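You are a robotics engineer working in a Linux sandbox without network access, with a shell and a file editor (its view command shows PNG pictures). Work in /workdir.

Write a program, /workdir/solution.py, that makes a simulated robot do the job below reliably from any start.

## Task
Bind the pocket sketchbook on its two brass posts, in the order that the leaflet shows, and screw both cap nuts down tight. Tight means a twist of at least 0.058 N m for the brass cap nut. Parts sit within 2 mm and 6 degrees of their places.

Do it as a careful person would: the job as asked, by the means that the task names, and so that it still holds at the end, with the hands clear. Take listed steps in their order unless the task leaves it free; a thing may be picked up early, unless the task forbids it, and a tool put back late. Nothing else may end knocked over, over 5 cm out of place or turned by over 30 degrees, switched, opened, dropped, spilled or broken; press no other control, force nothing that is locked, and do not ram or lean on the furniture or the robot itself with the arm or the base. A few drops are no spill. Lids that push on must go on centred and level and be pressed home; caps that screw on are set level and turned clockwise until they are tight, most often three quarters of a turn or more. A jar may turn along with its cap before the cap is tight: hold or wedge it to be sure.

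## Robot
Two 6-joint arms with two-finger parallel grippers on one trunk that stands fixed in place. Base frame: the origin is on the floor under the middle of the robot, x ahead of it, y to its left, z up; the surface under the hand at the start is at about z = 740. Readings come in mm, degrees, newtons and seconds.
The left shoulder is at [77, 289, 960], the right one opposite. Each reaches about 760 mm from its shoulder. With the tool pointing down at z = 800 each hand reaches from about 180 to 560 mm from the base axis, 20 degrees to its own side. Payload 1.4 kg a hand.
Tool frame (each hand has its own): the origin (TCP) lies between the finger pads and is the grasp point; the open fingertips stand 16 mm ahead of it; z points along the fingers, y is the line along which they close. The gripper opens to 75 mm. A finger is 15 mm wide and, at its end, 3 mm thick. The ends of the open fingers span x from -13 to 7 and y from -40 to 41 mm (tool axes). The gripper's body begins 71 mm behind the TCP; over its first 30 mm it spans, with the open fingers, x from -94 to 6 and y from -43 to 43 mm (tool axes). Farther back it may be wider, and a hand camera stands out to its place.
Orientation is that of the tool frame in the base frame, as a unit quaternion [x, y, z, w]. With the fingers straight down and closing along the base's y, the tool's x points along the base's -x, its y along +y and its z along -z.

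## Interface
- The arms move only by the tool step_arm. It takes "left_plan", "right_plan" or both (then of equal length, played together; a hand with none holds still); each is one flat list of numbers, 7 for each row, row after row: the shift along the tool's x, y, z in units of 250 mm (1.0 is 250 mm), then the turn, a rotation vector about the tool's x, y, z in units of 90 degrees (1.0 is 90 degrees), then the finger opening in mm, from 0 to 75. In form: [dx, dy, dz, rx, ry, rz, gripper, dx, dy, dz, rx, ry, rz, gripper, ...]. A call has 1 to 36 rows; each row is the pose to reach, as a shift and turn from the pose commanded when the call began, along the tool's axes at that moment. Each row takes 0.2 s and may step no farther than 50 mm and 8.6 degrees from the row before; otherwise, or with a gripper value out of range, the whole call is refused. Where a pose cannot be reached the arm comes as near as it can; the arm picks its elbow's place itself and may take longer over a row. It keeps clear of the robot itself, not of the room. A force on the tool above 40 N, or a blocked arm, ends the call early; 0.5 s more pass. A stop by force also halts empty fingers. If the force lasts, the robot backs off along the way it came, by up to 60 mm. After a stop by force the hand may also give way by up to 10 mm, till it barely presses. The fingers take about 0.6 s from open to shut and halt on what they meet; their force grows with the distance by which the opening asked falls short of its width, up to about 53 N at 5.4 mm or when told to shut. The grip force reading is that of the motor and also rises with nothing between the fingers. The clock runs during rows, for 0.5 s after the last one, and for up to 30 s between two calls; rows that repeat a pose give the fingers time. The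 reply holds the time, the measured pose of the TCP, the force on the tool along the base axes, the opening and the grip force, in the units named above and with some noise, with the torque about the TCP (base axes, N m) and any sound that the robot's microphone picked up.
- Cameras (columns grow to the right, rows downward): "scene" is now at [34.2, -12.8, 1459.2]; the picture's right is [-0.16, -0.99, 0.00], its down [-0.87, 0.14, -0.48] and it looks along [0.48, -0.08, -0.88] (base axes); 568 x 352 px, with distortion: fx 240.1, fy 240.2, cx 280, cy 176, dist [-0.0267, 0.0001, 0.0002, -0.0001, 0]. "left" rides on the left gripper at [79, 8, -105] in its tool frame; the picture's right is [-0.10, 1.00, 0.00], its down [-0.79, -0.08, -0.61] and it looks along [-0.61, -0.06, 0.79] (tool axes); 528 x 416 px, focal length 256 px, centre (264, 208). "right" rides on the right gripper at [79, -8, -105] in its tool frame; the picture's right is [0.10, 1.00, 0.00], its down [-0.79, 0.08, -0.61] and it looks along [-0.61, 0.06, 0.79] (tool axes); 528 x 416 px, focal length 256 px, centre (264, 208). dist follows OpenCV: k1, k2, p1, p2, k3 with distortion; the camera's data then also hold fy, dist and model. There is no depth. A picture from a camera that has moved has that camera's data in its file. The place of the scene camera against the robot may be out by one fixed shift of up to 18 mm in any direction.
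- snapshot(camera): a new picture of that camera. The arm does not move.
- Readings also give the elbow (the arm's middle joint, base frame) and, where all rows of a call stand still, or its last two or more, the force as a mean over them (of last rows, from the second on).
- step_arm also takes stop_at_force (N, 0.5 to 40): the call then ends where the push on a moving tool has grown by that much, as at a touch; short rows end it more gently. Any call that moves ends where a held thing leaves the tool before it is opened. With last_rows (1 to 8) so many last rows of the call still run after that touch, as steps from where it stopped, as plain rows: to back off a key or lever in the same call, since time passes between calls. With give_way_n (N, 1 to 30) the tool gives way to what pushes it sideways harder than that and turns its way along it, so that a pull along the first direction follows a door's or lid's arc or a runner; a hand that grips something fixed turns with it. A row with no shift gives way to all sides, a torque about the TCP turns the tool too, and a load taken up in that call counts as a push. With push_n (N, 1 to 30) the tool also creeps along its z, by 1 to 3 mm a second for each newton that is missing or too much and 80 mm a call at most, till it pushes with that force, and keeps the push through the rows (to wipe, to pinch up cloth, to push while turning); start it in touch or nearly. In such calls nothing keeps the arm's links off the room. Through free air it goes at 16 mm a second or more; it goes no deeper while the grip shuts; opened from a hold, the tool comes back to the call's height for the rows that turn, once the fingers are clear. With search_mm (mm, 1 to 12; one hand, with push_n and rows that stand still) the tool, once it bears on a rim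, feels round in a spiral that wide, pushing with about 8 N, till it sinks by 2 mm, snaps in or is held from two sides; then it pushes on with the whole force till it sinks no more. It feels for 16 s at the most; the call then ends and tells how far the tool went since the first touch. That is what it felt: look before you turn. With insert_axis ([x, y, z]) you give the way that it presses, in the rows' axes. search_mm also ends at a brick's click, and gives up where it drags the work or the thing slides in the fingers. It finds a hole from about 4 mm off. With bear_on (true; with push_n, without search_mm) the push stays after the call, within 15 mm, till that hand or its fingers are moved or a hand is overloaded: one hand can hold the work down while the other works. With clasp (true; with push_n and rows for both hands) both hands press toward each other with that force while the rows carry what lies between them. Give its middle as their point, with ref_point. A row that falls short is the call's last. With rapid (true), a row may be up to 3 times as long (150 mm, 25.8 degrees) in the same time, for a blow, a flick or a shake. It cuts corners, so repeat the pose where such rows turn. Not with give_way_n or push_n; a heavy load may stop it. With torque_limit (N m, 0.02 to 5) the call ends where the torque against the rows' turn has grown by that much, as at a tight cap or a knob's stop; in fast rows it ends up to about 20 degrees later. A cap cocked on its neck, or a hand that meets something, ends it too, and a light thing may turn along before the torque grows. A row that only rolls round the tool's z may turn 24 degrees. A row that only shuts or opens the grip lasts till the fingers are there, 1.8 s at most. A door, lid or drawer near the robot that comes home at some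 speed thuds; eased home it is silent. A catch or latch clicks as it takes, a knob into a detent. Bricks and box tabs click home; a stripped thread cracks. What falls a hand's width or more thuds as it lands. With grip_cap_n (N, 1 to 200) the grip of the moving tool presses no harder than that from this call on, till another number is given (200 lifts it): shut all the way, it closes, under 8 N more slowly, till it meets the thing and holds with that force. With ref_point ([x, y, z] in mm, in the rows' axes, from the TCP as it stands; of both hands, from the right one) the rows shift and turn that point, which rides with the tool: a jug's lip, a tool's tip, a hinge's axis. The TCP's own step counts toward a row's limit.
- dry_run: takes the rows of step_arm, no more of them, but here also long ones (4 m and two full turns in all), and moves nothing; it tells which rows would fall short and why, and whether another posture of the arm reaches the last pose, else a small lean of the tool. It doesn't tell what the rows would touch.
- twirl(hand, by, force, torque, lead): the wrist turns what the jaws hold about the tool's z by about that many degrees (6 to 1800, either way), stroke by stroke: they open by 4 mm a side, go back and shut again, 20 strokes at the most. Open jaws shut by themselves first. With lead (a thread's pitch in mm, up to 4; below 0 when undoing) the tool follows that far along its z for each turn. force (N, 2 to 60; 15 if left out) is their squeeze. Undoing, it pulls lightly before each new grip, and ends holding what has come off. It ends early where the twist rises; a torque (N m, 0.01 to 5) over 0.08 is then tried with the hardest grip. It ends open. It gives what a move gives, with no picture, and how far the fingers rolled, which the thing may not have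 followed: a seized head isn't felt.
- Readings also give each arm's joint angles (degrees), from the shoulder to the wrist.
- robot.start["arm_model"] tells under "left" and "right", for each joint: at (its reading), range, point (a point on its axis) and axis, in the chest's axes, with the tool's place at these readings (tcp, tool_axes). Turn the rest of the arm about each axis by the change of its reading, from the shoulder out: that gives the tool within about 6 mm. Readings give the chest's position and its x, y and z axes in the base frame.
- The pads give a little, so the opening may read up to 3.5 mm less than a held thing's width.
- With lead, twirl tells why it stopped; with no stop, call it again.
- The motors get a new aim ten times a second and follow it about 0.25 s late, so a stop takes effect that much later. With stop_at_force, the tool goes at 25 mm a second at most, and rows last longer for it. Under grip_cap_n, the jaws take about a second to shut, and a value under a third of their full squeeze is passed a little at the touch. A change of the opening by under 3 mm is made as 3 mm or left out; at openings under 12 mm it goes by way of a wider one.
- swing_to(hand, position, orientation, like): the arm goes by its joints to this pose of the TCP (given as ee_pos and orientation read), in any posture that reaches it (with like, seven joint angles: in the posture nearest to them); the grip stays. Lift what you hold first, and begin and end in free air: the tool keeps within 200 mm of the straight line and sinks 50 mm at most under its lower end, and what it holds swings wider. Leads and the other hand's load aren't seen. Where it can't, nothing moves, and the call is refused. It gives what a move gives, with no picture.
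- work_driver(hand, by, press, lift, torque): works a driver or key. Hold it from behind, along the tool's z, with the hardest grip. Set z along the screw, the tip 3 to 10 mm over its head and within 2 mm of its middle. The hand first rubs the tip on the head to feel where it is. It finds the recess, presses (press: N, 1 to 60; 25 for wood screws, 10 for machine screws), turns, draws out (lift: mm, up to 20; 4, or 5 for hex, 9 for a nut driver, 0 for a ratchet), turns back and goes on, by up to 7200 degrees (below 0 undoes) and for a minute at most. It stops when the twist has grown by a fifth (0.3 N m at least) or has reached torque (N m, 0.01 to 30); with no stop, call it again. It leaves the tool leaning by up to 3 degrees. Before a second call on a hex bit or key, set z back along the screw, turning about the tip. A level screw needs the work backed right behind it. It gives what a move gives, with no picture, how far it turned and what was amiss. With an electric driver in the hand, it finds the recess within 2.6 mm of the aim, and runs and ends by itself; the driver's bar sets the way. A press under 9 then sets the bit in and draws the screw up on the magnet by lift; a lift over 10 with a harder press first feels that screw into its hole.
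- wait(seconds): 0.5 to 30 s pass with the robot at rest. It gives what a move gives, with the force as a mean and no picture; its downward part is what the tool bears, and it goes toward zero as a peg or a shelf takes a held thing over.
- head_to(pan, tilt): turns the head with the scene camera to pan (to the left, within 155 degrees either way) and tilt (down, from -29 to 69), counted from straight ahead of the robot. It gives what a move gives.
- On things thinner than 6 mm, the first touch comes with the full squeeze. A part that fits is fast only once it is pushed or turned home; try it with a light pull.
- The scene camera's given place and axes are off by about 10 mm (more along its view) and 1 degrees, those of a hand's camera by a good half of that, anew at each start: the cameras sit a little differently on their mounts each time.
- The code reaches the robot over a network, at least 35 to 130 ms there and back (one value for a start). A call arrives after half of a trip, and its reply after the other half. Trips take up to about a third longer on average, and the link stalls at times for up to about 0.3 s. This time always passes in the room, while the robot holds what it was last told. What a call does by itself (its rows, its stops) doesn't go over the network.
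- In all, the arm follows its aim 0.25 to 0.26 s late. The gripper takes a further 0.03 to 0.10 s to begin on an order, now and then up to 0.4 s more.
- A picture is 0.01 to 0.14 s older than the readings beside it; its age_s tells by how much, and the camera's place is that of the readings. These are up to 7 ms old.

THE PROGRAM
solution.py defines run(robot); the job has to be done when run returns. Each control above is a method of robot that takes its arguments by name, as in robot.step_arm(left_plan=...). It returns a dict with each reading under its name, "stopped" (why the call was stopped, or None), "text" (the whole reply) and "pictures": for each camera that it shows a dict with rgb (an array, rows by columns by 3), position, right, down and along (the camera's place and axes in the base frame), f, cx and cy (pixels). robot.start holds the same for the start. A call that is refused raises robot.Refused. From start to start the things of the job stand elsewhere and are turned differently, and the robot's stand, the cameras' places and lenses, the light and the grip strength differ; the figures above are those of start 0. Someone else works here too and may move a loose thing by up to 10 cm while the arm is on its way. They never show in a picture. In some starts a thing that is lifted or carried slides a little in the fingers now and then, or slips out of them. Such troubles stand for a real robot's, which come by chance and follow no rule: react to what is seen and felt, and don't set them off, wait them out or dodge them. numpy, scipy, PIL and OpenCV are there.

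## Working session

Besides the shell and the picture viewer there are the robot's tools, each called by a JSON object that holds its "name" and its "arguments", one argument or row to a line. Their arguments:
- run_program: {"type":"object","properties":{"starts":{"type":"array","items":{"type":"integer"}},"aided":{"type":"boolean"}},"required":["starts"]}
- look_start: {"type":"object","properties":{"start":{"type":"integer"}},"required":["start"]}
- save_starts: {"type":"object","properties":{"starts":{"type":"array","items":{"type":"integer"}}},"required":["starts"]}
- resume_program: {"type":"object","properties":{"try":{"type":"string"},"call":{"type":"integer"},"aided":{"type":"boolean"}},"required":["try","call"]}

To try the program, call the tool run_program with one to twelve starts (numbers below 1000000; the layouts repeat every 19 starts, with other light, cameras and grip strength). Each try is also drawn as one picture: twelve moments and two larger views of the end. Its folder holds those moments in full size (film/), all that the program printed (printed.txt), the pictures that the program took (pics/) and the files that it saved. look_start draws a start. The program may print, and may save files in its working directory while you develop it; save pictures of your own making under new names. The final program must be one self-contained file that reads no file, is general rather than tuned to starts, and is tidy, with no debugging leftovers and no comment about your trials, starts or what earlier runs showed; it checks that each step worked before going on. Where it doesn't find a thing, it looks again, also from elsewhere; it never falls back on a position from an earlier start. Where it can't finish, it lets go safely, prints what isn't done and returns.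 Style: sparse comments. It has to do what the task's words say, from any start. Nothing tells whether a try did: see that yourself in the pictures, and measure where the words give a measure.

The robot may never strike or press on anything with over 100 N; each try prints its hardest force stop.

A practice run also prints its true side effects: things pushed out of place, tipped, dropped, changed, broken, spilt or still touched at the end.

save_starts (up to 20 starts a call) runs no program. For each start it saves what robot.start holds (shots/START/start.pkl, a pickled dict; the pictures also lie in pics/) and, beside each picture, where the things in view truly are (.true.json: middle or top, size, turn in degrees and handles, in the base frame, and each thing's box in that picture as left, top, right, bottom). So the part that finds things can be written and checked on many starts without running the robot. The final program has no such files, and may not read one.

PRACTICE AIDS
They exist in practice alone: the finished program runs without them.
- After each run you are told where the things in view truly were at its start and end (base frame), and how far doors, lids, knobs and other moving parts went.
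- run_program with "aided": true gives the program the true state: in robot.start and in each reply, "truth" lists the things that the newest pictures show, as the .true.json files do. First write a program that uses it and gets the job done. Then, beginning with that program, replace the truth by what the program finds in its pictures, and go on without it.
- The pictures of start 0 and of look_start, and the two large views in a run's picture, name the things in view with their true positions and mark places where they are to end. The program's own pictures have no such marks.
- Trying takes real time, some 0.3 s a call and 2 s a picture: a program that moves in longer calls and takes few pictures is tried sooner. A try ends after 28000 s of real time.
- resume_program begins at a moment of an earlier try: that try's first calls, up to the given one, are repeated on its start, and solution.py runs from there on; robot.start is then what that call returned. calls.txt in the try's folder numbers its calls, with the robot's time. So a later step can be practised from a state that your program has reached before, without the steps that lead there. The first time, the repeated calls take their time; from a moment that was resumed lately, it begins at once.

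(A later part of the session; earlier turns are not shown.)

```bash
cd /workdir/dev; cat p1_core.py p2_plates.py
```

```text
"""Bind the pocket sketchbook: stack six parts on the two posts and screw both cap nuts down."""
import cv2
import numpy as np
from scipy.spatial.transform import Rotation

UP = np.array([0., 0., 1.])


# ---------------------------------------------------------------- geometry (mm, degrees)

def frame(R=np.eye(3), t=(0, 0, 0)):
    M = np.eye(4)
    M[:3, :3], M[:3, 3] = R, t
    return M


def rot(v):
    return cv2.Rodrigues(np.radians(np.asarray(v, float)))[0]


def rotvec(R):
    return Rotation.from_matrix(R[:3, :3]).as_rotvec(degrees=True)


def shift(x=0, y=0, z=0):
    return frame(t=(x, y, z))


def turn(x=0, y=0, z=0):
    return frame(rot((x, y, z)))


def flat(x, y, z, yaw=0):
    return frame(rot((0, 0, yaw)), (x, y, z))


def inv(M):
    return frame(M[:3, :3].T, -M[:3, :3].T @ M[:3, 3])


def apply(M, X):
    return np.asarray(X, float) @ M[:3, :3].T + M[:3, 3]


def norm(v):
    return np.linalg.norm(v, axis=-1)


def unit(v):
    return v / np.maximum(norm(v), 1e-9)[..., None]


def wrap(a):
    return (a + 180) % 360 - 180


def yaw_of(M):
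    return np.degrees(np.arctan2(M[1, 0], M[0, 0]))


def tilt_of(M):
    return np.degrees(np.arccos(np.clip(M[2, 2], -1, 1)))


def levelled(M, z=None):
    return flat(M[0, 3], M[1, 3], M[2, 3] if z is None else z, yaw_of(M))


def twist(M):
    return np.r_[M[:3, 3], rotvec(M)]


def untwist(d):
    return frame(rot(d[3:]), d[:3])


def ramp(x, low, high):
    return np.clip((x - low) / (high - low), 0, 1)


# ---------------------------------------------------------------- edge models and their fit to a picture
# A model has a row for each edge sample: point, tangent, direction away from the plain side.

def line(a, b, out, step):
    a, b = np.asarray(a, float), np.asarray(b, float)
    n = max(1, int(round(norm(b - a) / step)))
    X = a + (np.arange(n)[:, None] + .5) / n * (b - a)
    return np.c_[X, np.tile(unit(b - a), (n, 1)), np.tile(out, (n, 1))]


def arc(centre, radius, angles, sense=1):
    a = np.radians(angles)
    radial = np.c_[np.cos(a), np.sin(a), 0 * a]
    return np.c_[centre + radius * radial, np.cross(UP, radial), sense * radial]


class View:
    """A picture, the pose of its camera, and the pixels that the hand hides."""

    def __init__(self, pic, pose=None):
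        self.f, self.centre = pic['f'], np.array([pic['cx'], pic['cy']]) - .5
        rgb = np.ascontiguousarray(pic['rgb'][..., :3], np.uint8)
        if pic.get('dist') is not None:
            K = np.array([[self.f, 0, self.centre[0]], [0, pic.get('fy', self.f), self.centre[1]], [0, 0, 1]])
            square = K.copy()
            square[1, 1] = self.f
            rgb = cv2.undistort(rgb, K, np.array(pic['dist'], float), None, square)
        self.rgb = rgb.astype(np.float32)
        self.log = np.log(self.rgb + 30)
        axes = Rotation.from_matrix(np.array([pic['right'], pic['down'], pic['along']]).T).as_matrix()
        self.given = frame(axes, pic['position'])
        self.pose = self.given if pose is None else pose
        self.hidden = np.zeros(rgb.shape[:2], np.uint8)

    def pixels(self, X):
        return X[..., :2] / np.maximum(X[..., 2:], 1) * self.f + self.centre

    def project(self, X):
        return self.pixels(apply(inv(self.pose), X))

    def ray(self, uv):
        d = (np.asarray(uv, float) - self.centre) / self.f
        return np.concatenate([d, np.ones_like(d[..., :1])], -1) @ self.pose[:3, :3].T

    def on_level(self, uv, z):
        d = self.ray(uv)
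        return self.pose[:3, 3] + d * (z - self.pose[2, 3]) / np.minimum(d[..., 2:], -1e-3)

    def sample(self, image, uv, how=cv2.INTER_LINEAR):
        shape = uv.shape[:-1]
        uv = uv.reshape(shape[0], -1, 2).astype(np.float32)
        out = cv2.remap(image, uv, None, how, borderMode=cv2.BORDER_REPLICATE)
        return out.reshape(shape + image.shape[2:])

    def sees(self, uv, hidden=None):
        h, w = self.hidden.shape
        inside = (uv[..., 0] > 2) & (uv[..., 1] > 2) & (uv[..., 0] < w - 3) & (uv[..., 1] < h - 3)
        return inside & (self.sample(self.hidden if hidden is None else hidden, uv, cv2.INTER_NEAREST) == 0)

    def cover(self, mask, X, margin):
        """Mark the convex hull of camera-frame points in a mask."""
        hull = cv2.convexHull(np.clip(self.pixels(X), -3000, 3000).round().astype(np.int32))
        cv2.fillConvexPoly(mask, hull, 1)
        cv2.polylines(mask, [hull], True, 1, 2 * margin + 1)
        return mask

    def trace(self, M, model):
        """Pixels and outward normals of a model at the camera-frame pose M."""
        X = apply(M, model[:, :3])
        uv = self.pixels(X)
        along = self.pixels(X + .1 * model[:, 3:6] @ M[:3, :3].T) - uv
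        out = self.pixels(X + .1 * model[:, 6:9] @ M[:3, :3].T) - uv
        n = unit(along[:, ::-1] * [1, -1])
        return uv, n * np.where((n * out).sum(1) < 0, -1, 1)[:, None]

    def edges(self, uv, n, reach, plain):
        """Offsets of the edges along each normal, weighted by strength and by an even surface behind them."""
        s = np.arange(-reach - plain - 1, reach + 1.6, .5)
        P = uv[:, None] + s[:, None] * n[:, None]
        side = (n[:, ::-1] * [1, -1])[:, None]
        profile = sum(self.sample(self.log, P + k * side, cv2.INTER_CUBIC) for k in (-1, 0, 1)) / 3
        g = norm(profile[:, 2:] - profile[:, :-2])
        m = int(2 * plain) + 1
        low, mid, high = g[:, m - 1:-2], g[:, m:-1], g[:, m + 1:]
        behind = np.max([g[:, m - k:-1 - k] for k in range(4, m)], 0)
        weight = ramp(mid, .03, .13) * mid ** 2 / (mid ** 2 + 3 * behind ** 2 + 1e-9)
        weight *= (mid >= low) & (mid > high)
        offset = s[m + 1:-2] + .25 * (low - high) / np.minimum(low - 2 * mid + high, -1e-6)
        best = np.argsort(-weight, 1)[:, :4]
        return np.take_along_axis(offset, best, 1), np.take_along_axis(weight, best, 1)

    def fit(self, M, model, reach, sigma, prior=None, hidden=None, plain=5):
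        """Refine a camera-frame pose; sigma is the prior's spread along and about the model's axes.
        Returns the pose and, per sample, 1 (on an edge), 0 (not on one) or nan (out of sight)."""
        prior = M if prior is None else prior
        info = np.diag(1 / np.array(sigma, float) ** 2)
        for span, widths in ((reach, np.geomspace(reach / 1.5, .9, 7)), (2.5, (.9, .6, .45, .4, .4))):
            rows = model(M) if callable(model) else model
            uv, n = self.trace(M, rows)
            seen = self.sees(uv, hidden)
            found = np.full(len(rows), np.nan)
            if seen.sum() < 4:
                return M, found
            uv, n, X = uv[seen], n[seen], rows[seen, :3]
            offset, weight = self.edges(uv, n, span, plain)
            for width in widths:
                Xc = apply(M, X)
                r = offset - ((self.pixels(Xc) - uv) * n).sum(1)[:, None]
                w = weight * np.exp(-.5 * (r / width) ** 2)
                w /= w.sum(1, keepdims=True) + .1
                pull = np.c_[n, -(n * Xc[:, :2]).sum(1) / Xc[:, 2]] * self.f / Xc[:, 2:] @ M[:3, :3]
                J = np.c_[pull, np.radians(np.cross(X, pull))] / (1.5 * width)
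                H = J.T @ (J * w.sum(1)[:, None]) + info
                b = J.T @ (w * r).sum(1) / (1.5 * width) + info @ twist(inv(M) @ prior)
                M = M @ untwist(np.linalg.solve(H, b))
            found[seen] = ((weight > .08) & (abs(r) < .7)).any(1)
        return M, found

    def align(self, poses, model, radius, hidden=None, darker=False):
        """Of these poses, each moved about in the picture, the one that lies best on edges."""
        image = cv2.GaussianBlur(self.log, (0, 0), 1.5)
        gx, gy = cv2.Sobel(image, -1, 1, 0, scale=1 / 8), cv2.Sobel(image, -1, 0, 1, scale=1 / 8)
        steps = np.arange(-radius, radius + .1, 2.)
        moves = np.stack(np.meshgrid(steps, steps), -1).reshape(-1, 2)
        best = (-1, poses[0])
        for M in poses:
            uv, n = self.trace(M, model)
            P = uv + moves[:, None]
            g = self.sample(gx, P) * n[:, :1] + self.sample(gy, P) * n[:, 1:]
            g = g.sum(2) / 1.7 if darker else norm(g)
            seen = self.sees(P, hidden)
            score = (np.clip(g, -.1, .12) * seen).sum(1) / (seen.sum(1) + .2 * len(uv))
            k = score.argmax()
            if score[k] > best[0]:
                depth = apply(M, model[:, :3])[:, 2].mean()
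                best = score[k], shift(*moves[k] * depth / self.f) @ M
        return best[1]


def share(found):
    seen = np.isfinite(found)
    return found[seen].mean() if seen.any() else 0.
from p1_core import *  # dev
# ---------------------------------------------------------------- the flat parts
# A plate's frame: origin on its top face between the holes, x along it away from them, z up.

TABLE, BOARD, RIBS = 740., 746., 755.
POST_TOP, POST_Y, POST_R, HOLE_R, HOLE_IN = 785., 17., 2.5, 3., 11.


class Plate:
    def __init__(self, name, size, tint, tab=None):
        self.name, (self.length, self.width, self.thick), self.tab = name, size, tab
        self.tint = np.array(tint, np.float32)
        self.end = self.length - HOLE_IN
        self.mid = self.length / 2 - HOLE_IN
        w, r = self.width / 2, 3.
        rows = [line((-HOLE_IN, r - w, 0), (-HOLE_IN, w - r, 0), (-1, 0, 0), 1.5)]
        for s in (-1, 1):
            rows.append(line((r - HOLE_IN, s * w, 0), (12, s * w, 0), (0, s, 0), 1))
            rows.append(line((12, s * w, 0), (self.end - r, s * w, 0), (0, s, 0), 3))
            rows.append(arc((r - HOLE_IN, s * (w - r), 0), r, s * np.array([110, 135, 160])))
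        far = line((self.end, r - w, 0), (self.end, w - r, 0), (1, 0, 0), 2)
        if tab:
            far[:, 0] += HOLE_IN * (far[:, 1] * tab > 2)
            far = far[abs(far[:, 1] * tab - 2) > 2]
        self.outline = np.vstack(rows + [far])
        self.holes = np.vstack([arc((0, s * POST_Y, 0), HOLE_R, np.arange(0, 360, 24), -1) for s in (-1, 1)])
        self.model = self.outline if name == 'back' else np.vstack([self.outline, self.holes])
        self.box = np.array([(x, y, z) for x in (-HOLE_IN, self.end + HOLE_IN * bool(tab))
                             for y in (-w, w) for z in (0, -self.thick)])
        self.face = np.array([(x, y, 0) for x in np.linspace(8, self.end - 8, 16) for y in np.linspace(-19, 19, 6)])

    def reversed(self, M):
        return M @ flat(2 * self.mid, 0, 0, 180)


BACK = Plate('back', (160, 56, 4), (-5, 3, 2))
BLACK = Plate('black page block', (157, 54, 8), (-1.5, -1.5, -1.5))
ORANGE = Plate('orange divider', (157, 54, 3), (3, 0, -3), tab=1)
KRAFT = Plate('kraft page block', (157, 54, 8), (6, 0, -6))
PINK = Plate('pink divider', (157, 54, 3), (5, -9, 4), tab=-1)
WHITE = Plate('white page block', (157, 54, 8), (1, 1.5, 2.5))
COVER = Plate('painted cover', (160, 56, 4), (-5, 5, 0))
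ORDER = (BLACK, ORANGE, KRAFT, PINK, WHITE, COVER)


def hsv(rgb):
    out = cv2.cvtColor(np.asarray(rgb, np.float32).reshape(-1, 1, 3) / 255, cv2.COLOR_RGB2HSV)
    return np.moveaxis(out.reshape(np.shape(rgb)), -1, 0)


def looks_like(plate, view, M):
    """0 to 1: how well the colours at this camera-frame pose suit the plate."""
    uv = view.pixels(apply(M, plate.face))
    rgb = view.sample(view.rgb, uv)[view.sees(uv)]
    if len(rgb) < 20:
        return 0.
    h, s, v = hsv(rgb)

    def hue(centre, width):
        return ramp(abs(wrap(h - centre)), width + 8, width)

    if plate in (BACK, COVER):
        green = np.mean(hue(175, 60) * ramp(s, .1, .2))
        spread = np.percentile(abs(wrap(h - np.median(h))), 70)
        return ramp(green, .25, .55) * (ramp(spread, 12, 6) if plate is BACK else ramp(spread, 6, 12))
    if plate is BLACK:
        return np.mean(ramp(s * v, .12, .06) * ramp(v, .6, .45))
    if plate is WHITE:
        return np.mean(ramp(s, .3, .2) * ramp(v, .25, .4))
    if plate is PINK:
        return np.mean(hue(335, 30) * ramp(s, .04, .1))
    warm = np.mean(hue(34, 16) * ramp(s, .15, .25))
    strong = np.median(s + .3 * np.maximum(v - .9, 0))
    return warm * (ramp(strong, .45, .65) if plate is ORANGE else ramp(strong, .72, .5) * ramp(strong, .25, .38))


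def rectangles(view, tint, size, centre, radius, step, count=6, yaws=range(0, 180, 4)):
    """Level rectangles that stand out from their surroundings in this tint: (score, pose of the middle)."""
    image = np.dstack([cv2.GaussianBlur(view.log @ tint, (0, 0), .7), 1 - view.hidden.astype(np.float32)])
    K = np.array([[view.f, 0, view.centre[0]], [0, view.f, view.centre[1]], [0, 0, 1]])
    a, b = (int(round(v / 2 / step)) for v in size)
    r = int(radius / step)
    n = r + a + 8
    d = max(2, int(round(4.5 / step)))

    def part(image, x, y):
        return image[n - r + y:n + r + 1 + y, n - r + x:n + r + 1 + x]

    found = []
    for yaw in yaws:
        grid = flat(*centre, yaw) @ shift(-n * step, -n * step)
        H = K @ (inv(view.pose) @ grid)[:3, [0, 1, 3]] * [step, step, 1]
        top = cv2.warpPerspective(image, H, (2 * n + 1,) * 2, flags=cv2.INTER_LINEAR | cv2.WARP_INVERSE_MAP)
        top[..., 1] = top[..., 1] > .99
        top[..., 0] *= top[..., 1]
        along, across = cv2.blur(top, (a - 2, 2)), cv2.blur(top, (2, 2 * b - 4))
        sides = [(along, x, s * (b - d), x, s * (b + d)) for x in (-a // 2, a // 2) for s in (-1, 1)]
        sides += [(across, s * (a - d - 1), 0, s * (a + d + 1), 0) for s in (-1, 1)]
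        total, weight, worst = 0, 0, 1
        for strip, x0, y0, x1, y1 in sides:
            inner, outer = part(strip, x0, y0), part(strip, x1, y1)
            seen = np.minimum(inner[..., 1], outer[..., 1]) > .3
            step_up = np.tanh(inner[..., 0] / (inner[..., 1] + 1e-6) - outer[..., 0] / (outer[..., 1] + 1e-6))
            total, weight = total + step_up * seen, weight + seen
            worst = np.minimum(worst, np.where(seen, step_up, .5))
        score = cv2.GaussianBlur((.6 * total / (weight + .5) + .4 * worst).astype(np.float32) * (weight > 3), (0, 0), 1.2)
        for _ in range(count):
            _, best, _, (x, y) = cv2.minMaxLoc(score)
            found.append((best, flat(*centre, yaw) @ shift((x - r) * step, (y - r) * step)))
            cv2.circle(score, (x, y), b, -1, -1)
    kept = []
    for score, M in sorted(found, key=lambda item: -item[0]):
        if score > .1 and all(norm(M[:2, 3] - other[:2, 3]) > size[1] / 2 for _, other in kept):
            kept.append((score, M))
    return kept[:count]


def candidates(view, plate, centre, radius, step):
    """Likely level poses of a plate, best first; which end has the holes is left open."""
    out = []
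    for score, M in rectangles(view, plate.tint, (plate.length, plate.width), centre, radius, step):
        M = M @ shift(-plate.mid)
        out.append((score * looks_like(plate, view, inv(view.pose) @ M), M))
    return sorted((c for c in out if c[0] > .1), key=lambda c: -c[0])


def posts(height):
    """Outline of both posts over a face that lies this far under their tips."""
    def model(M):
        eye, rows = inv(M)[:3, 3], []
        for s in (-1, 1):
            foot = np.array([0, s * POST_Y, 0])
            away = np.degrees(np.arctan2(foot[1] - eye[1], -eye[0]))
            rim = foot + (height - 1.2) * UP
            rows.append(arc(rim, POST_R, away + np.arange(-80, 81, 20)))
            for side in (-90, 90):
                out = rot((0, 0, away + side))[:, 0]
                rows.append(line(foot + POST_R * out + 2 * UP, rim + POST_R * out, out, 2))
        rows = np.vstack(rows)
        rows[:, 6:] *= -1
        return rows
    return model


def hide_posts(view, M, height, mask):
    for s in (-1, 1):
        ring = arc((0, s * POST_Y, 0), POST_R, np.arange(0, 360, 45))[:, :3]
        view.cover(mask, apply(M, np.vstack([ring, ring + height * UP])), 2)
    return mask


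def end_marks(view, plate, M):
    """How much of the holes (or posts) shows at the origin's end; nan where that end is out of sight."""
    if plate is BACK:
        found = view.fit(M, posts(POST_TOP - TABLE - BACK.thick), 3, (.5, .5, .5, 1.5, 1.5, .3), plain=3)[1]
    else:
        found = view.fit(M, plate.holes, 2.5, (.5, .5, .1, .1, .1, .3), plain=3)[1]
    return share(found) if np.isfinite(found).mean() > .4 else np.nan


def settle(view, plate, guess, radius=10, leaning=False):
    """Fit a plate near a world pose, either way round: (quality, camera-frame pose, evidence for its way round)."""
    M = inv(view.pose) @ guess @ shift(plate.mid)
    tilts = [(a, b) for a in (-12, 0, 12) for b in (-7, 0, 7)] if leaning else [(0, 0)]
    poses = [M @ shift(z=z) @ turn(a, b, c) @ shift(-plate.mid)
             for z in (-10, 0, 10) for c in (-2.5, 0, 2.5) for a, b in tilts]
    M = view.align(poses, plate.outline[plate.outline[:, 0] <= plate.end][::3], radius)
    spread = (10, 10, 10, 6, 6, 5) if leaning else (10, 10, 10, 2, 2, 5)
    ways = []
    for start in (M, plate.reversed(M)):
        N = view.fit(start, plate.outline, 5, spread)[0]
        N, found = view.fit(N, plate.model, 3, spread, prior=start)
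        found = found[:len(plate.outline)]
        length = np.where((plate.outline[:, 0] < 12) & (abs(plate.outline[:, 4]) < .9), .33, 1)
        seen = np.isfinite(found)
        quality = np.sum(found[seen] * length[seen]) / max(length[seen].sum(), .6 * length.sum())
        ways.append((quality * min(1, 2 * looks_like(plate, view, N)), N, end_marks(view, plate, N)))
    marks = np.nan_to_num([w[2] for w in ways], nan=.35)
    quality, N, _ = ways[int(marks[1] > marks[0] + .1)]
    return quality, N, marks.max() - marks.min()


def spot(view, plate, centre, radius, leaning=False):
    """Search a picture for a plate; gives what settle gives, or None."""
    found = [settle(view, plate, M, 6, leaning) for _, M in candidates(view, plate, centre, radius, 2.5)[:2]]
    found = [f for f in found if f[0] > .6]
    return max(found, key=lambda f: f[0] + looks_like(plate, view, f[1]), default=None)
```

```bash
cd /workdir/dev; cat p3_arm.py devhooks.py build.py rec.py x_survey.py mont.py
```

```text
from p2_plates import *  # dev
# ---------------------------------------------------------------- an arm with its camera

DOWN = turn(y=180)
FRICTION = np.array([.17, .4, .33, .27, .2, .17])
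# Corners of a finger's outline in the tool frame, y counted outward from its pad.
FINGER = np.array([(5.6, .1, 16), (6.5, 2.6, 16), (6.7, 7.45, -11.5), (7, 21.2, -45), (-6.8, -.1, 14.1), (-49.6, 2, -36)])
FINGER_ROOT = np.array([(7, 0, -62), (7, 27, -62), (-70, 0, -62)])
BODY = np.array([(x, y, z) for x in (8, -94) for y in (-75, 75) for z in (-56, -75)], float)


class Trouble(Exception):
    """A step did not work out."""


def finger_outline(opening):
    rows = []
    for s in (-1, 1):
        V = (FINGER + (0, opening / 2, 0)) * (1, s, 1)
        for a, b, out, step in ((0, 1, (1, 0, 1), .8), (1, 2, (0, s, 0), 2.8), (2, 3, (0, s, 0), 3),
                                (0, 4, (0, -s, 0), 3), (4, 5, (0, -s, 0), 4)):
            rows.append(line(V[a], V[b], out, step))
    return np.vstack(rows)


def hand_pose(x, y, z, yaw=0, lean=0):
    """Tool pose with the fingers down, leaning away from the camera's side."""
    return flat(x, y, z, yaw) @ turn(y=-lean) @ DOWN


class Link:
    """The robot and its latest readings."""

    def __init__(self, robot):
        self.robot, self.now = robot, robot.start

    def call(self, name, **args):
        reply = getattr(self.robot, name)(**args)
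        if 'left_ee_pos' in reply:
            self.now = reply
        return reply


class Arm:
    def __init__(self, link, side):
        self.link, self.side, self.sign = link, side, 1 if side == 'left' else -1
        start = link.robot.start
        model = start['arm_model'][side]
        chest = frame(np.array(start['chest axes']).T, start['chest position'])
        base, shoulder, _, elbow, pitch, sway, roll = apply(chest, model['point'])
        tool = chest @ frame(np.array(model['tool_axes']).T, model['tcp'])
        wrist = roll + tool[:3, 2] * ((sway - roll) @ tool[:3, 2])
        self.base, self.offset = np.r_[base[:2], shoulder[2]], norm((shoulder - base)[:2])
        self.links = norm(elbow - shoulder), norm(pitch - elbow), norm(wrist - pitch)
        self.wrist = apply(inv(tool), wrist)
        self.slack = np.zeros(6)
        self.grip = self.read('opening')
        self.mount = inv(self.reading()) @ View(start['pictures'][side]).given
        self.eye = self.mount
        self.samples, self.gains = [], None

    def read(self, name):
        return self.link.now[f'{self.side}_{name}']

    def reading(self):
        return frame(Rotation.from_quat(self.read('orientation')).as_matrix(), self.read('ee_pos'))

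    # Joints: azimuth, upper arm's rise, elbow bend, wrist bend, wrist sway, roll.
    def joints(self, M):
        a, b, c = self.links
        w = apply(M, self.wrist) - self.base
        azimuth = np.degrees(np.arctan2(w[1], w[0]))
        R = rot((0, 0, -azimuth)) @ M[:3, :3] @ DOWN[:3, :3]
        lean, sway, roll = -np.arctan2(R[0, 2], R[2, 2]), -np.arcsin(R[1, 2]), np.arctan2(R[1, 0], R[1, 1])
        r, z = np.hypot(w[0], w[1]) - self.offset - c * np.sin(lean), w[2] + c * np.cos(lean)
        bend = np.arccos(np.clip((r * r + z * z - a * a - b * b) / (2 * a * b), -1, 1))
        rise = np.arctan2(z, r) + np.arctan2(b * np.sin(bend), a + b * np.cos(bend))
        return np.r_[azimuth, np.degrees([rise, bend, rise - bend - lean + np.pi / 2, sway, roll])]

    def forward(self, q):
        a, b, c = self.links
        angles = np.radians([q[1], q[1] - q[2], q[1] - q[2] - q[3]])
        w = (self.offset + np.cos(angles) @ self.links, 0, np.sin(angles) @ self.links)
        lean = q[1] - q[2] - q[3] + 90
        return (flat(*self.base, q[0]) @ shift(*w) @ turn(y=-lean) @ turn(x=q[4]) @ turn(z=q[5]) @ DOWN
                @ shift(*-self.wrist))

    def room(self, M):
        """Degrees left to the nearest joint limit at this pose."""
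        q = self.joints(M)
        return min(q[2] - 14, 152 - q[2], 100 - q[3], 75 - abs(q[4]), 116 - abs(q[5]))

    # The true tool is tilted and lies higher or lower than read; level things in the pictures tell by how much.
    def error_basis(self, q):
        M = self.forward(q)
        columns = []
        for j in range(1, 5):
            N = self.forward(q + np.eye(6)[j])
            columns.append(np.r_[rotvec(N @ inv(M))[:2], N[2, 3] - M[2, 3]])
        stretch = (norm(M[:2, 3] - self.base[:2]) - 400) / 200
        columns = [k * c for k, c in zip((.8, .8, 2, 2), columns)] + [.5 * stretch * c for c in columns[:3]]
        columns += [.7 * np.r_[M[:2, k], 0] for k in (0, 1)] + [(.3, 0, 0), (0, .3, 0), (0, 0, 3)]
        return np.array(columns).T

    def covariance(self, a, b):
        gap = norm((a[0] - b[0]) / (40, 20, 30, 25, 15, 40))
        return a[1] @ b[1].T + np.diag([.4, .4, 1.2]) ** 2 * np.exp(-gap)

    def learn(self, tilt, height, noise):
        """Take in a measured error of the present true pose."""
        q = self.joints(self.reading())
        sample = (q, self.error_basis(q), self.error(q) + np.r_[tilt, height], np.array([.25, .25, .6]) * noise)
        self.samples = [s for s in self.samples if norm(s[0] - q) > 5][-39:] + [sample]
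        K = np.block([[self.covariance(a, b) for b in self.samples] for a in self.samples])
        K += np.diag(np.concatenate([s[3] for s in self.samples]) ** 2)
        self.gains = np.linalg.solve(K, np.concatenate([s[2] for s in self.samples]))

    def error(self, q):
        if not self.samples:
            return np.zeros(3)
        here = q, self.error_basis(q)
        return np.hstack([self.covariance(here, s) for s in self.samples]) @ self.gains

    def corrected(self, M, sense=1):
        e = sense * self.error(self.joints(M))
        return frame(rot((e[0], e[1], 0)) @ M[:3, :3], M[:3, 3] + e[2] * UP)

    def pose(self):
        return self.corrected(self.reading())

    def look(self):
        view = View(self.link.call('snapshot', camera=self.side)['pictures'][self.side])
        view.tool = frame(view.given[:3, :3] @ self.mount[:3, :3].T, self.read('ee_pos'))
        view.pose = self.corrected(view.tool) @ self.eye
        for s in (-1, 1):
            V = (np.vstack([FINGER, FINGER_ROOT]) + (0, self.read('opening') / 2, 0)) * (1, s, 1)
            for part in (V[[0, 1, 2, 4, 5]], V[2:]):
                view.cover(view.hidden, apply(inv(self.eye), part), 3)
        view.cover(view.hidden, apply(inv(self.eye), BODY), 3)
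        REC(self, view)  # dev
        return view

    def level_by(self, view, M, height):
        """Correct the true pose by a level face at a known height, seen at the camera-frame pose M."""
        normal = (view.pose @ M)[:3, 2]
        tool = view.pose @ inv(self.eye)
        rise = (tool[:3, 3] - (view.pose @ M)[:3, 3]) @ normal
        tilt = np.degrees(np.cross(normal, UP))[:2]
        LOG('  level', self.side, tilt, height + rise - tool[2, 3], 'had', self.error(self.joints(view.tool)))  # dev
        self.learn(tilt, height + rise - tool[2, 3], (norm(M[:3, 3]) / 150) ** 2)
        view.pose = self.corrected(view.tool) @ self.eye

    def calibrate(self):
        """Find the camera's true place on the hand from the outline of the open fingers."""
        view = self.look()
        view.hidden[:] = 0
        model, nominal = finger_outline(self.read('opening')), inv(self.mount)
        M = view.align([shift(z=z) @ nominal for z in range(-21, 22, 3)], model, 34, darker=True)
        M, found = view.fit(M, model, 5, (6, 6, 6, .4, .4, .4), prior=nominal)
        LOG('calibrate', self.side, share(found), twist(M @ self.mount))  # dev
        if share(found) > .88:
            self.eye = inv(M)
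        return share(found) > .88

    def step(self, poses, origin, **options):
        plan = []
        for M in poses:
            d = twist(inv(origin) @ M)
            plan += [*d[:3] / 250, *d[3:] / 90, self.grip]
        reply = self.link.call('step_arm', **{f'{self.side}_plan': [float(v) for v in plan]}, **options)
        self.halt = reply['stopped'] or next((k for k in reply if 'out of reach' in k), None)
        if self.halt: LOG('  HALT', self.halt, reply.get(self.halt))  # dev
        return self.halt is None

    def move(self, goal, speed=30., rest=1, **options):
        """Move the true tool to a pose, leading each joint by its friction; speed is in mm a row."""
        q0, q1 = self.joints(self.reading()), self.joints(self.corrected(goal, -1))
        lead = np.where(abs(q1 - q0) > .04, np.sign(q1 - q0) * FRICTION, self.slack)
        qa, qb = q0 + self.slack, q1 + lead
        A, B = self.forward(qa), self.forward(qb)
        size = max(norm(B[:3, 3] - A[:3, 3]) / speed, norm(rotvec(inv(A) @ B)) / 5.5, abs(qb - qa)[5] / 6.5)
        n = int(size) + 1 if size < 2 else int(size * 1.3) + 1
        pace = np.minimum(np.minimum(np.arange(n), np.arange(n)[::-1]) + 1., max(1, min(3, n // 5)))
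        poses = [frame(self.forward(qa + t * (qb - qa))[:3, :3], A[:3, 3] + t * (B - A)[:3, 3])
                 for t in np.cumsum(pace) / pace.sum()] + [B] * rest
        done = True
        while poses and done:
            count = len(poses) if len(poses) <= 24 else 20
            done = self.step(poses[:count], A, **options)
            A, poses = poses[count - 1], poses[count:]
        left = np.clip(qb - self.joints(self.reading()), -FRICTION, FRICTION)
        self.slack = left if done else np.zeros(6)
        return done

    def go(self, goal, speed=30., within=4.):
        """Move through free air and make sure of getting there."""
        for _ in range(4):
            self.move(goal, speed)
            if self.halt and 'out of reach' not in self.halt:
                raise Trouble(f'the {self.side} arm was stopped: {self.halt}')
            miss = twist(inv(goal) @ self.pose())
            if norm(miss[:3]) + norm(miss[3:]) < within:
                return
        if norm(miss[:3]) + norm(miss[3:]) > within + 6:
            raise Trouble(f'the {self.side} arm does not reach its goal')

    def fingers(self, opening, force=None):
        self.grip = opening
        here = self.reading()
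        self.step([here] * (4 if force else 1), here, **({'grip_cap_n': force} if force else {}))
        return self.read('opening')
import pickle as _pk, builtins as _b
import numpy as _np
_np.set_printoptions(suppress=True,linewidth=220,precision=2)
_REC=[]
def LOG(*a):
    print(*[round(float(x),2) if isinstance(x,(float,_np.floating)) else x for x in a],flush=True)
def REC(arm,view):
    import cv2
    _REC.append(dict(side=arm.side,jpg=cv2.imencode('.png',view.rgb.astype('uint8'))[1],f=view.f,centre=view.centre,given=view.given,pose=view.pose,tool=view.tool,eye=arm.eye,hidden=_np.packbits(view.hidden),opening=arm.read('opening'),notes=[]))
    view.n=len(_REC)-1
    print('pic',view.n,arm.side,'call',getattr(arm.link,'n',0),'t',arm.link.now['time'],end=' ')
def NOTE(view,tag,**k):
    if hasattr(view,'n') and view.n<len(_REC): _REC[view.n]['notes'].append((tag,k))
def SAVE():
    _pk.dump(_REC,open('rec.pkl','wb'))
_b.LOG,_b.REC,_b.NOTE,_b.SAVE=LOG,REC,NOTE,SAVE
import sys,re,glob
final='final' in sys.argv
extra=[a for a in sys.argv[1:] if a.endswith('.py')]
out=[]
for f in sorted(glob.glob('/workdir/dev/p[0-9]_*.py'))+extra:
    L=[l for l in open(f).read().split('\n') if not re.match(r'from p\d_\w+ import',l) and not (final and l.rstrip().endswith('# dev'))]
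    out.append('\n'.join(L).strip('\n'))
s='\n\n\n'.join(out)+'\n'
if not final: s=open('/workdir/dev/devhooks.py').read()+s.replace("        reply = getattr(self.robot, name)(**args)\n","        self.n = getattr(self,'n',0)+1\n        reply = getattr(self.robot, name)(**args)\n")
compile(s,'solution.py','exec')
open('/workdir/solution.py','w').write(s); print(len(s.split('\n')),'lines')
import sys; sys.path.insert(0,'/workdir/dev')
import devhooks,pickle,glob,importlib,os
for _f in sorted(glob.glob('/workdir/dev/p[0-9]_*.py')): globals().update({k:v for k,v in vars(importlib.import_module(os.path.basename(_f)[:-3])).items() if not k.startswith('__')})
from mont import mont
def load(run):
    d=glob.glob(f'/workdir/runs/{run}*')[0]
    return pickle.load(open(d+'/rec.pkl','rb'))
def mkview(r):
    g=r['given']; rgb=cv2.imdecode(r['jpg'],1)
    v=View(dict(rgb=rgb,f=r['f'],cx=r['centre'][0]+.5,cy=r['centre'][1]+.5,right=g[:3,0],down=g[:3,1],along=g[:3,2],position=g[:3,3]),r['pose'])
    v.hidden=np.unpackbits(r['hidden']).reshape(rgb.shape[:2]).copy(); v.tool=r['tool']; v.eye=r['eye']; v.notes=r['notes']
    return v
def draw(v,items=(),box=None,z=1,gamma=1,mask=False):
    x0,y0,x1,y1=box or (0,0,528,416)
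    im=((v.rgb/255)**gamma*255).astype(np.uint8)
    if mask: im[cv2.morphologyEx(v.hidden,cv2.MORPH_GRADIENT,np.ones((2,2),np.uint8))>0]=(0,0,255)
    im=cv2.resize(im[y0:y1,x0:x1],None,fx=z,fy=z,interpolation=cv2.INTER_CUBIC)
    for it in items:
        M,model=it[:2]; found=it[2] if len(it)>2 else None
        rows=model(M) if callable(model) else model
        uv=v.pixels(apply(M,rows[:,:3]))
        for i,u in enumerate(uv):
            c=(255,0,255) if found is None else (0,255,0) if found[i]==1 else (255,0,0) if found[i]==0 else None
            if c: cv2.circle(im,tuple((((u-[x0,y0]+.5)*z-.5)*4).round().astype(int).tolist()),3 if z>2 else 2,c,-1,cv2.LINE_AA,2)
    return im
if __name__=='__main__':
    R=load(sys.argv[1]); cols=int(sys.argv[2]); z=float(sys.argv[3]); a=sys.argv[4:]
    box=None
    if ',' in a[0]: box=[int(k) for k in a[0].split(',')]; a=a[1:]
    idx=[j for k in a for j in (range(int(k.split('-')[0]),int(k.split('-')[1])+1) if '-' in k else [int(k)])]
    ims=[]
    for i in idx:
        v=mkview(R[i]); ims.append(draw(v,[(k['M'],k['rows'],k.get('found')) for t,k in v.notes if 'rows' in k],box,z,.8))
    mont(ims,cols,1,idx)
def run(robot):
    link=Link(robot); arms=[Arm(link,s) for s in('left','right')]
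    try:
        for a in arms:
            LOG(a.links,a.wrist,a.base,a.offset,a.joints(a.reading()),a.read('joint angles'),twist(inv(a.reading())@a.forward(a.joints(a.reading()))))
            a.go(hand_pose(230,a.sign*400,950))
        for a in arms:
            for x,y,z,lean in((270,300,950,0),(310,300,950,22),(310,70,950,22),(270,70,950,0)):
                g=hand_pose(x,a.sign*y,z,0,lean); a.go(g); LOG(twist(inv(g)@a.pose()),a.room(g))
                if y==300 and lean==0: a.calibrate()
                a.look()
            a.go(hand_pose(230,a.sign*400,950))
    finally: SAVE()
import pickle,sys,numpy as np,cv2
def mont(ims,cols,scale=1,labels=None,out='tmp/a.png'):
    ims=[cv2.resize(i,None,fx=scale,fy=scale,interpolation=cv2.INTER_CUBIC if scale>1 else cv2.INTER_AREA) if scale!=1 else i.copy() for i in ims]
    h=max(i.shape[0] for i in ims); w=max(i.shape[1] for i in ims)
    rows=(len(ims)+cols-1)//cols
    W=np.zeros((rows*h,cols*w,3),np.uint8)
    for k,i in enumerate(ims):
        i=np.ascontiguousarray(i)
        if labels: cv2.putText(i,str(labels[k]),(3,14),0,0.5,(255,255,0),1,cv2.LINE_AA)
        W[k//cols*h:k//cols*h+i.shape[0],k%cols*w:k%cols*w+i.shape[1]]=i
    cv2.imwrite('/workdir/'+out,W[...,::-1])
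if __name__=='__main__':
    L=pickle.load(open(sys.argv[1],'rb'))
    idx=[int(a) for a in sys.argv[4:]]
    mont([L[i]['pic']['rgb'] for i in idx],int(sys.argv[2]),float(sys.argv[3]),[f"{i} {L[i]['tag']}" for i in idx])
```

View /workdir/start0/pics/000_scene.png

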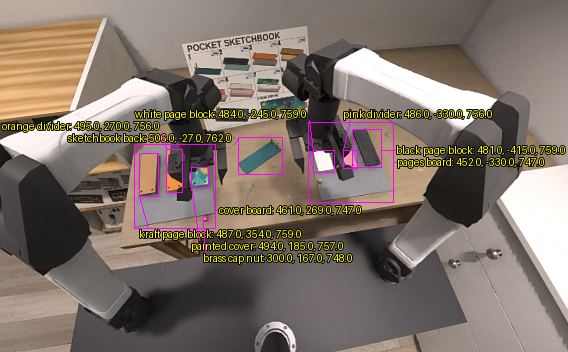

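```bash
cd /workdir; sed -i "s/self.grip = self.read('opening')/self.grip = min(75., self.read('opening'))/" dev/p3_arm.py; python3 dev/rec.py 006_start12 4 0.75 1-4 6-9; cp tmp/a.png tmp/b.png; python3 dev/rec.py 006_start9 4 0.75 1-4 6-9; cat shots/2/pics/000_scene.true.json | head -c 2500
```

```text
{"time_s": 0.0, "things": [{"name": "sketchbook back", "centre": [397.0, 15.0, 762.0], "size": [160.0, 56.0, 45.0], "yaw": 14.0, "tilt": 0, "foot_top_z": [740.0, 785.0], "box": [246, 219, 274, 270]}, {"name": "black page block", "centre": [481.0, -365.0, 759.0], "size": [157.0, 54.0, 8.0], "yaw": 0.0, "tilt": 0, "foot_top_z": [755.0, 763.0], "box": [358, 199, 378, 228]}, {"name": "orange divider", "centre": [481.0, 310.0, 756.0], "size": [168.0, 54.0, 3.0], "yaw": 9.0, "tilt": 0, "foot_top_z": [755.0, 758.0], "box": [154, 204, 173, 252]}, {"name": "kraft page block", "centre": [462.0, 393.0, 759.0], "size": [157.0, 54.0, 8.0], "yaw": 9.0, "tilt": 0, "foot_top_z": [755.0, 763.0], "box": [123, 213, 146, 259]}, {"name": "pink divider", "centre": [486.0, -280.0, 756.0], "size": [168.0, 54.0, 3.0], "yaw": 0.0, "tilt": 0, "foot_top_z": [755.0, 758.0], "box": [330, 190, 359, 231]}, {"name": "white page block", "centre": [484.0, -195.0, 759.0], "size": [157.0, 54.0, 8.0], "yaw": 180.0, "tilt": 0, "foot_top_z": [755.0, 763.0], "box": [307, 190, 333, 233]}, {"name": "painted cover", "centre": [491.0, 226.0, 757.0], "size": [160.0, 56.0, 4.0], "yaw": 9.0, "tilt": 0, "foot_top_z": [755.0, 759.0]}, {"name": "brass cap nut", "centre": [370.0, 283.0, 752.0], "size": [15.0, 15.0, 12.0], "yaw": 169.0, "tilt": 0, "foot_top_z": [746.0, 758.0], "box": [164, 256, 170, 262]}, {"name": "brass cap nut", "centre": [352.0, -369.0, 752.0], "size": [15.0, 15.0, 12.0], "yaw": -145.0, "tilt": 0, "foot_top_z":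 [746.0, 758.0], "box": [379, 240, 385, 245]}, {"name": "pages board", "centre": [452.0, -280.0, 747.0], "size": [250.0, 300.0, 15.0], "yaw": -90.0, "tilt": 0, "foot_top_z": [740.0, 755.0], "box": [301, 184, 399, 267]}, {"name": "cover board", "centre": [448.0, 305.0, 747.0], "size": [250.0, 300.0, 15.0], "yaw": -81.0, "tilt": 0, "foot_top_z": [740.0, 755.0], "box": [117, 196, 210, 298]}]}
```

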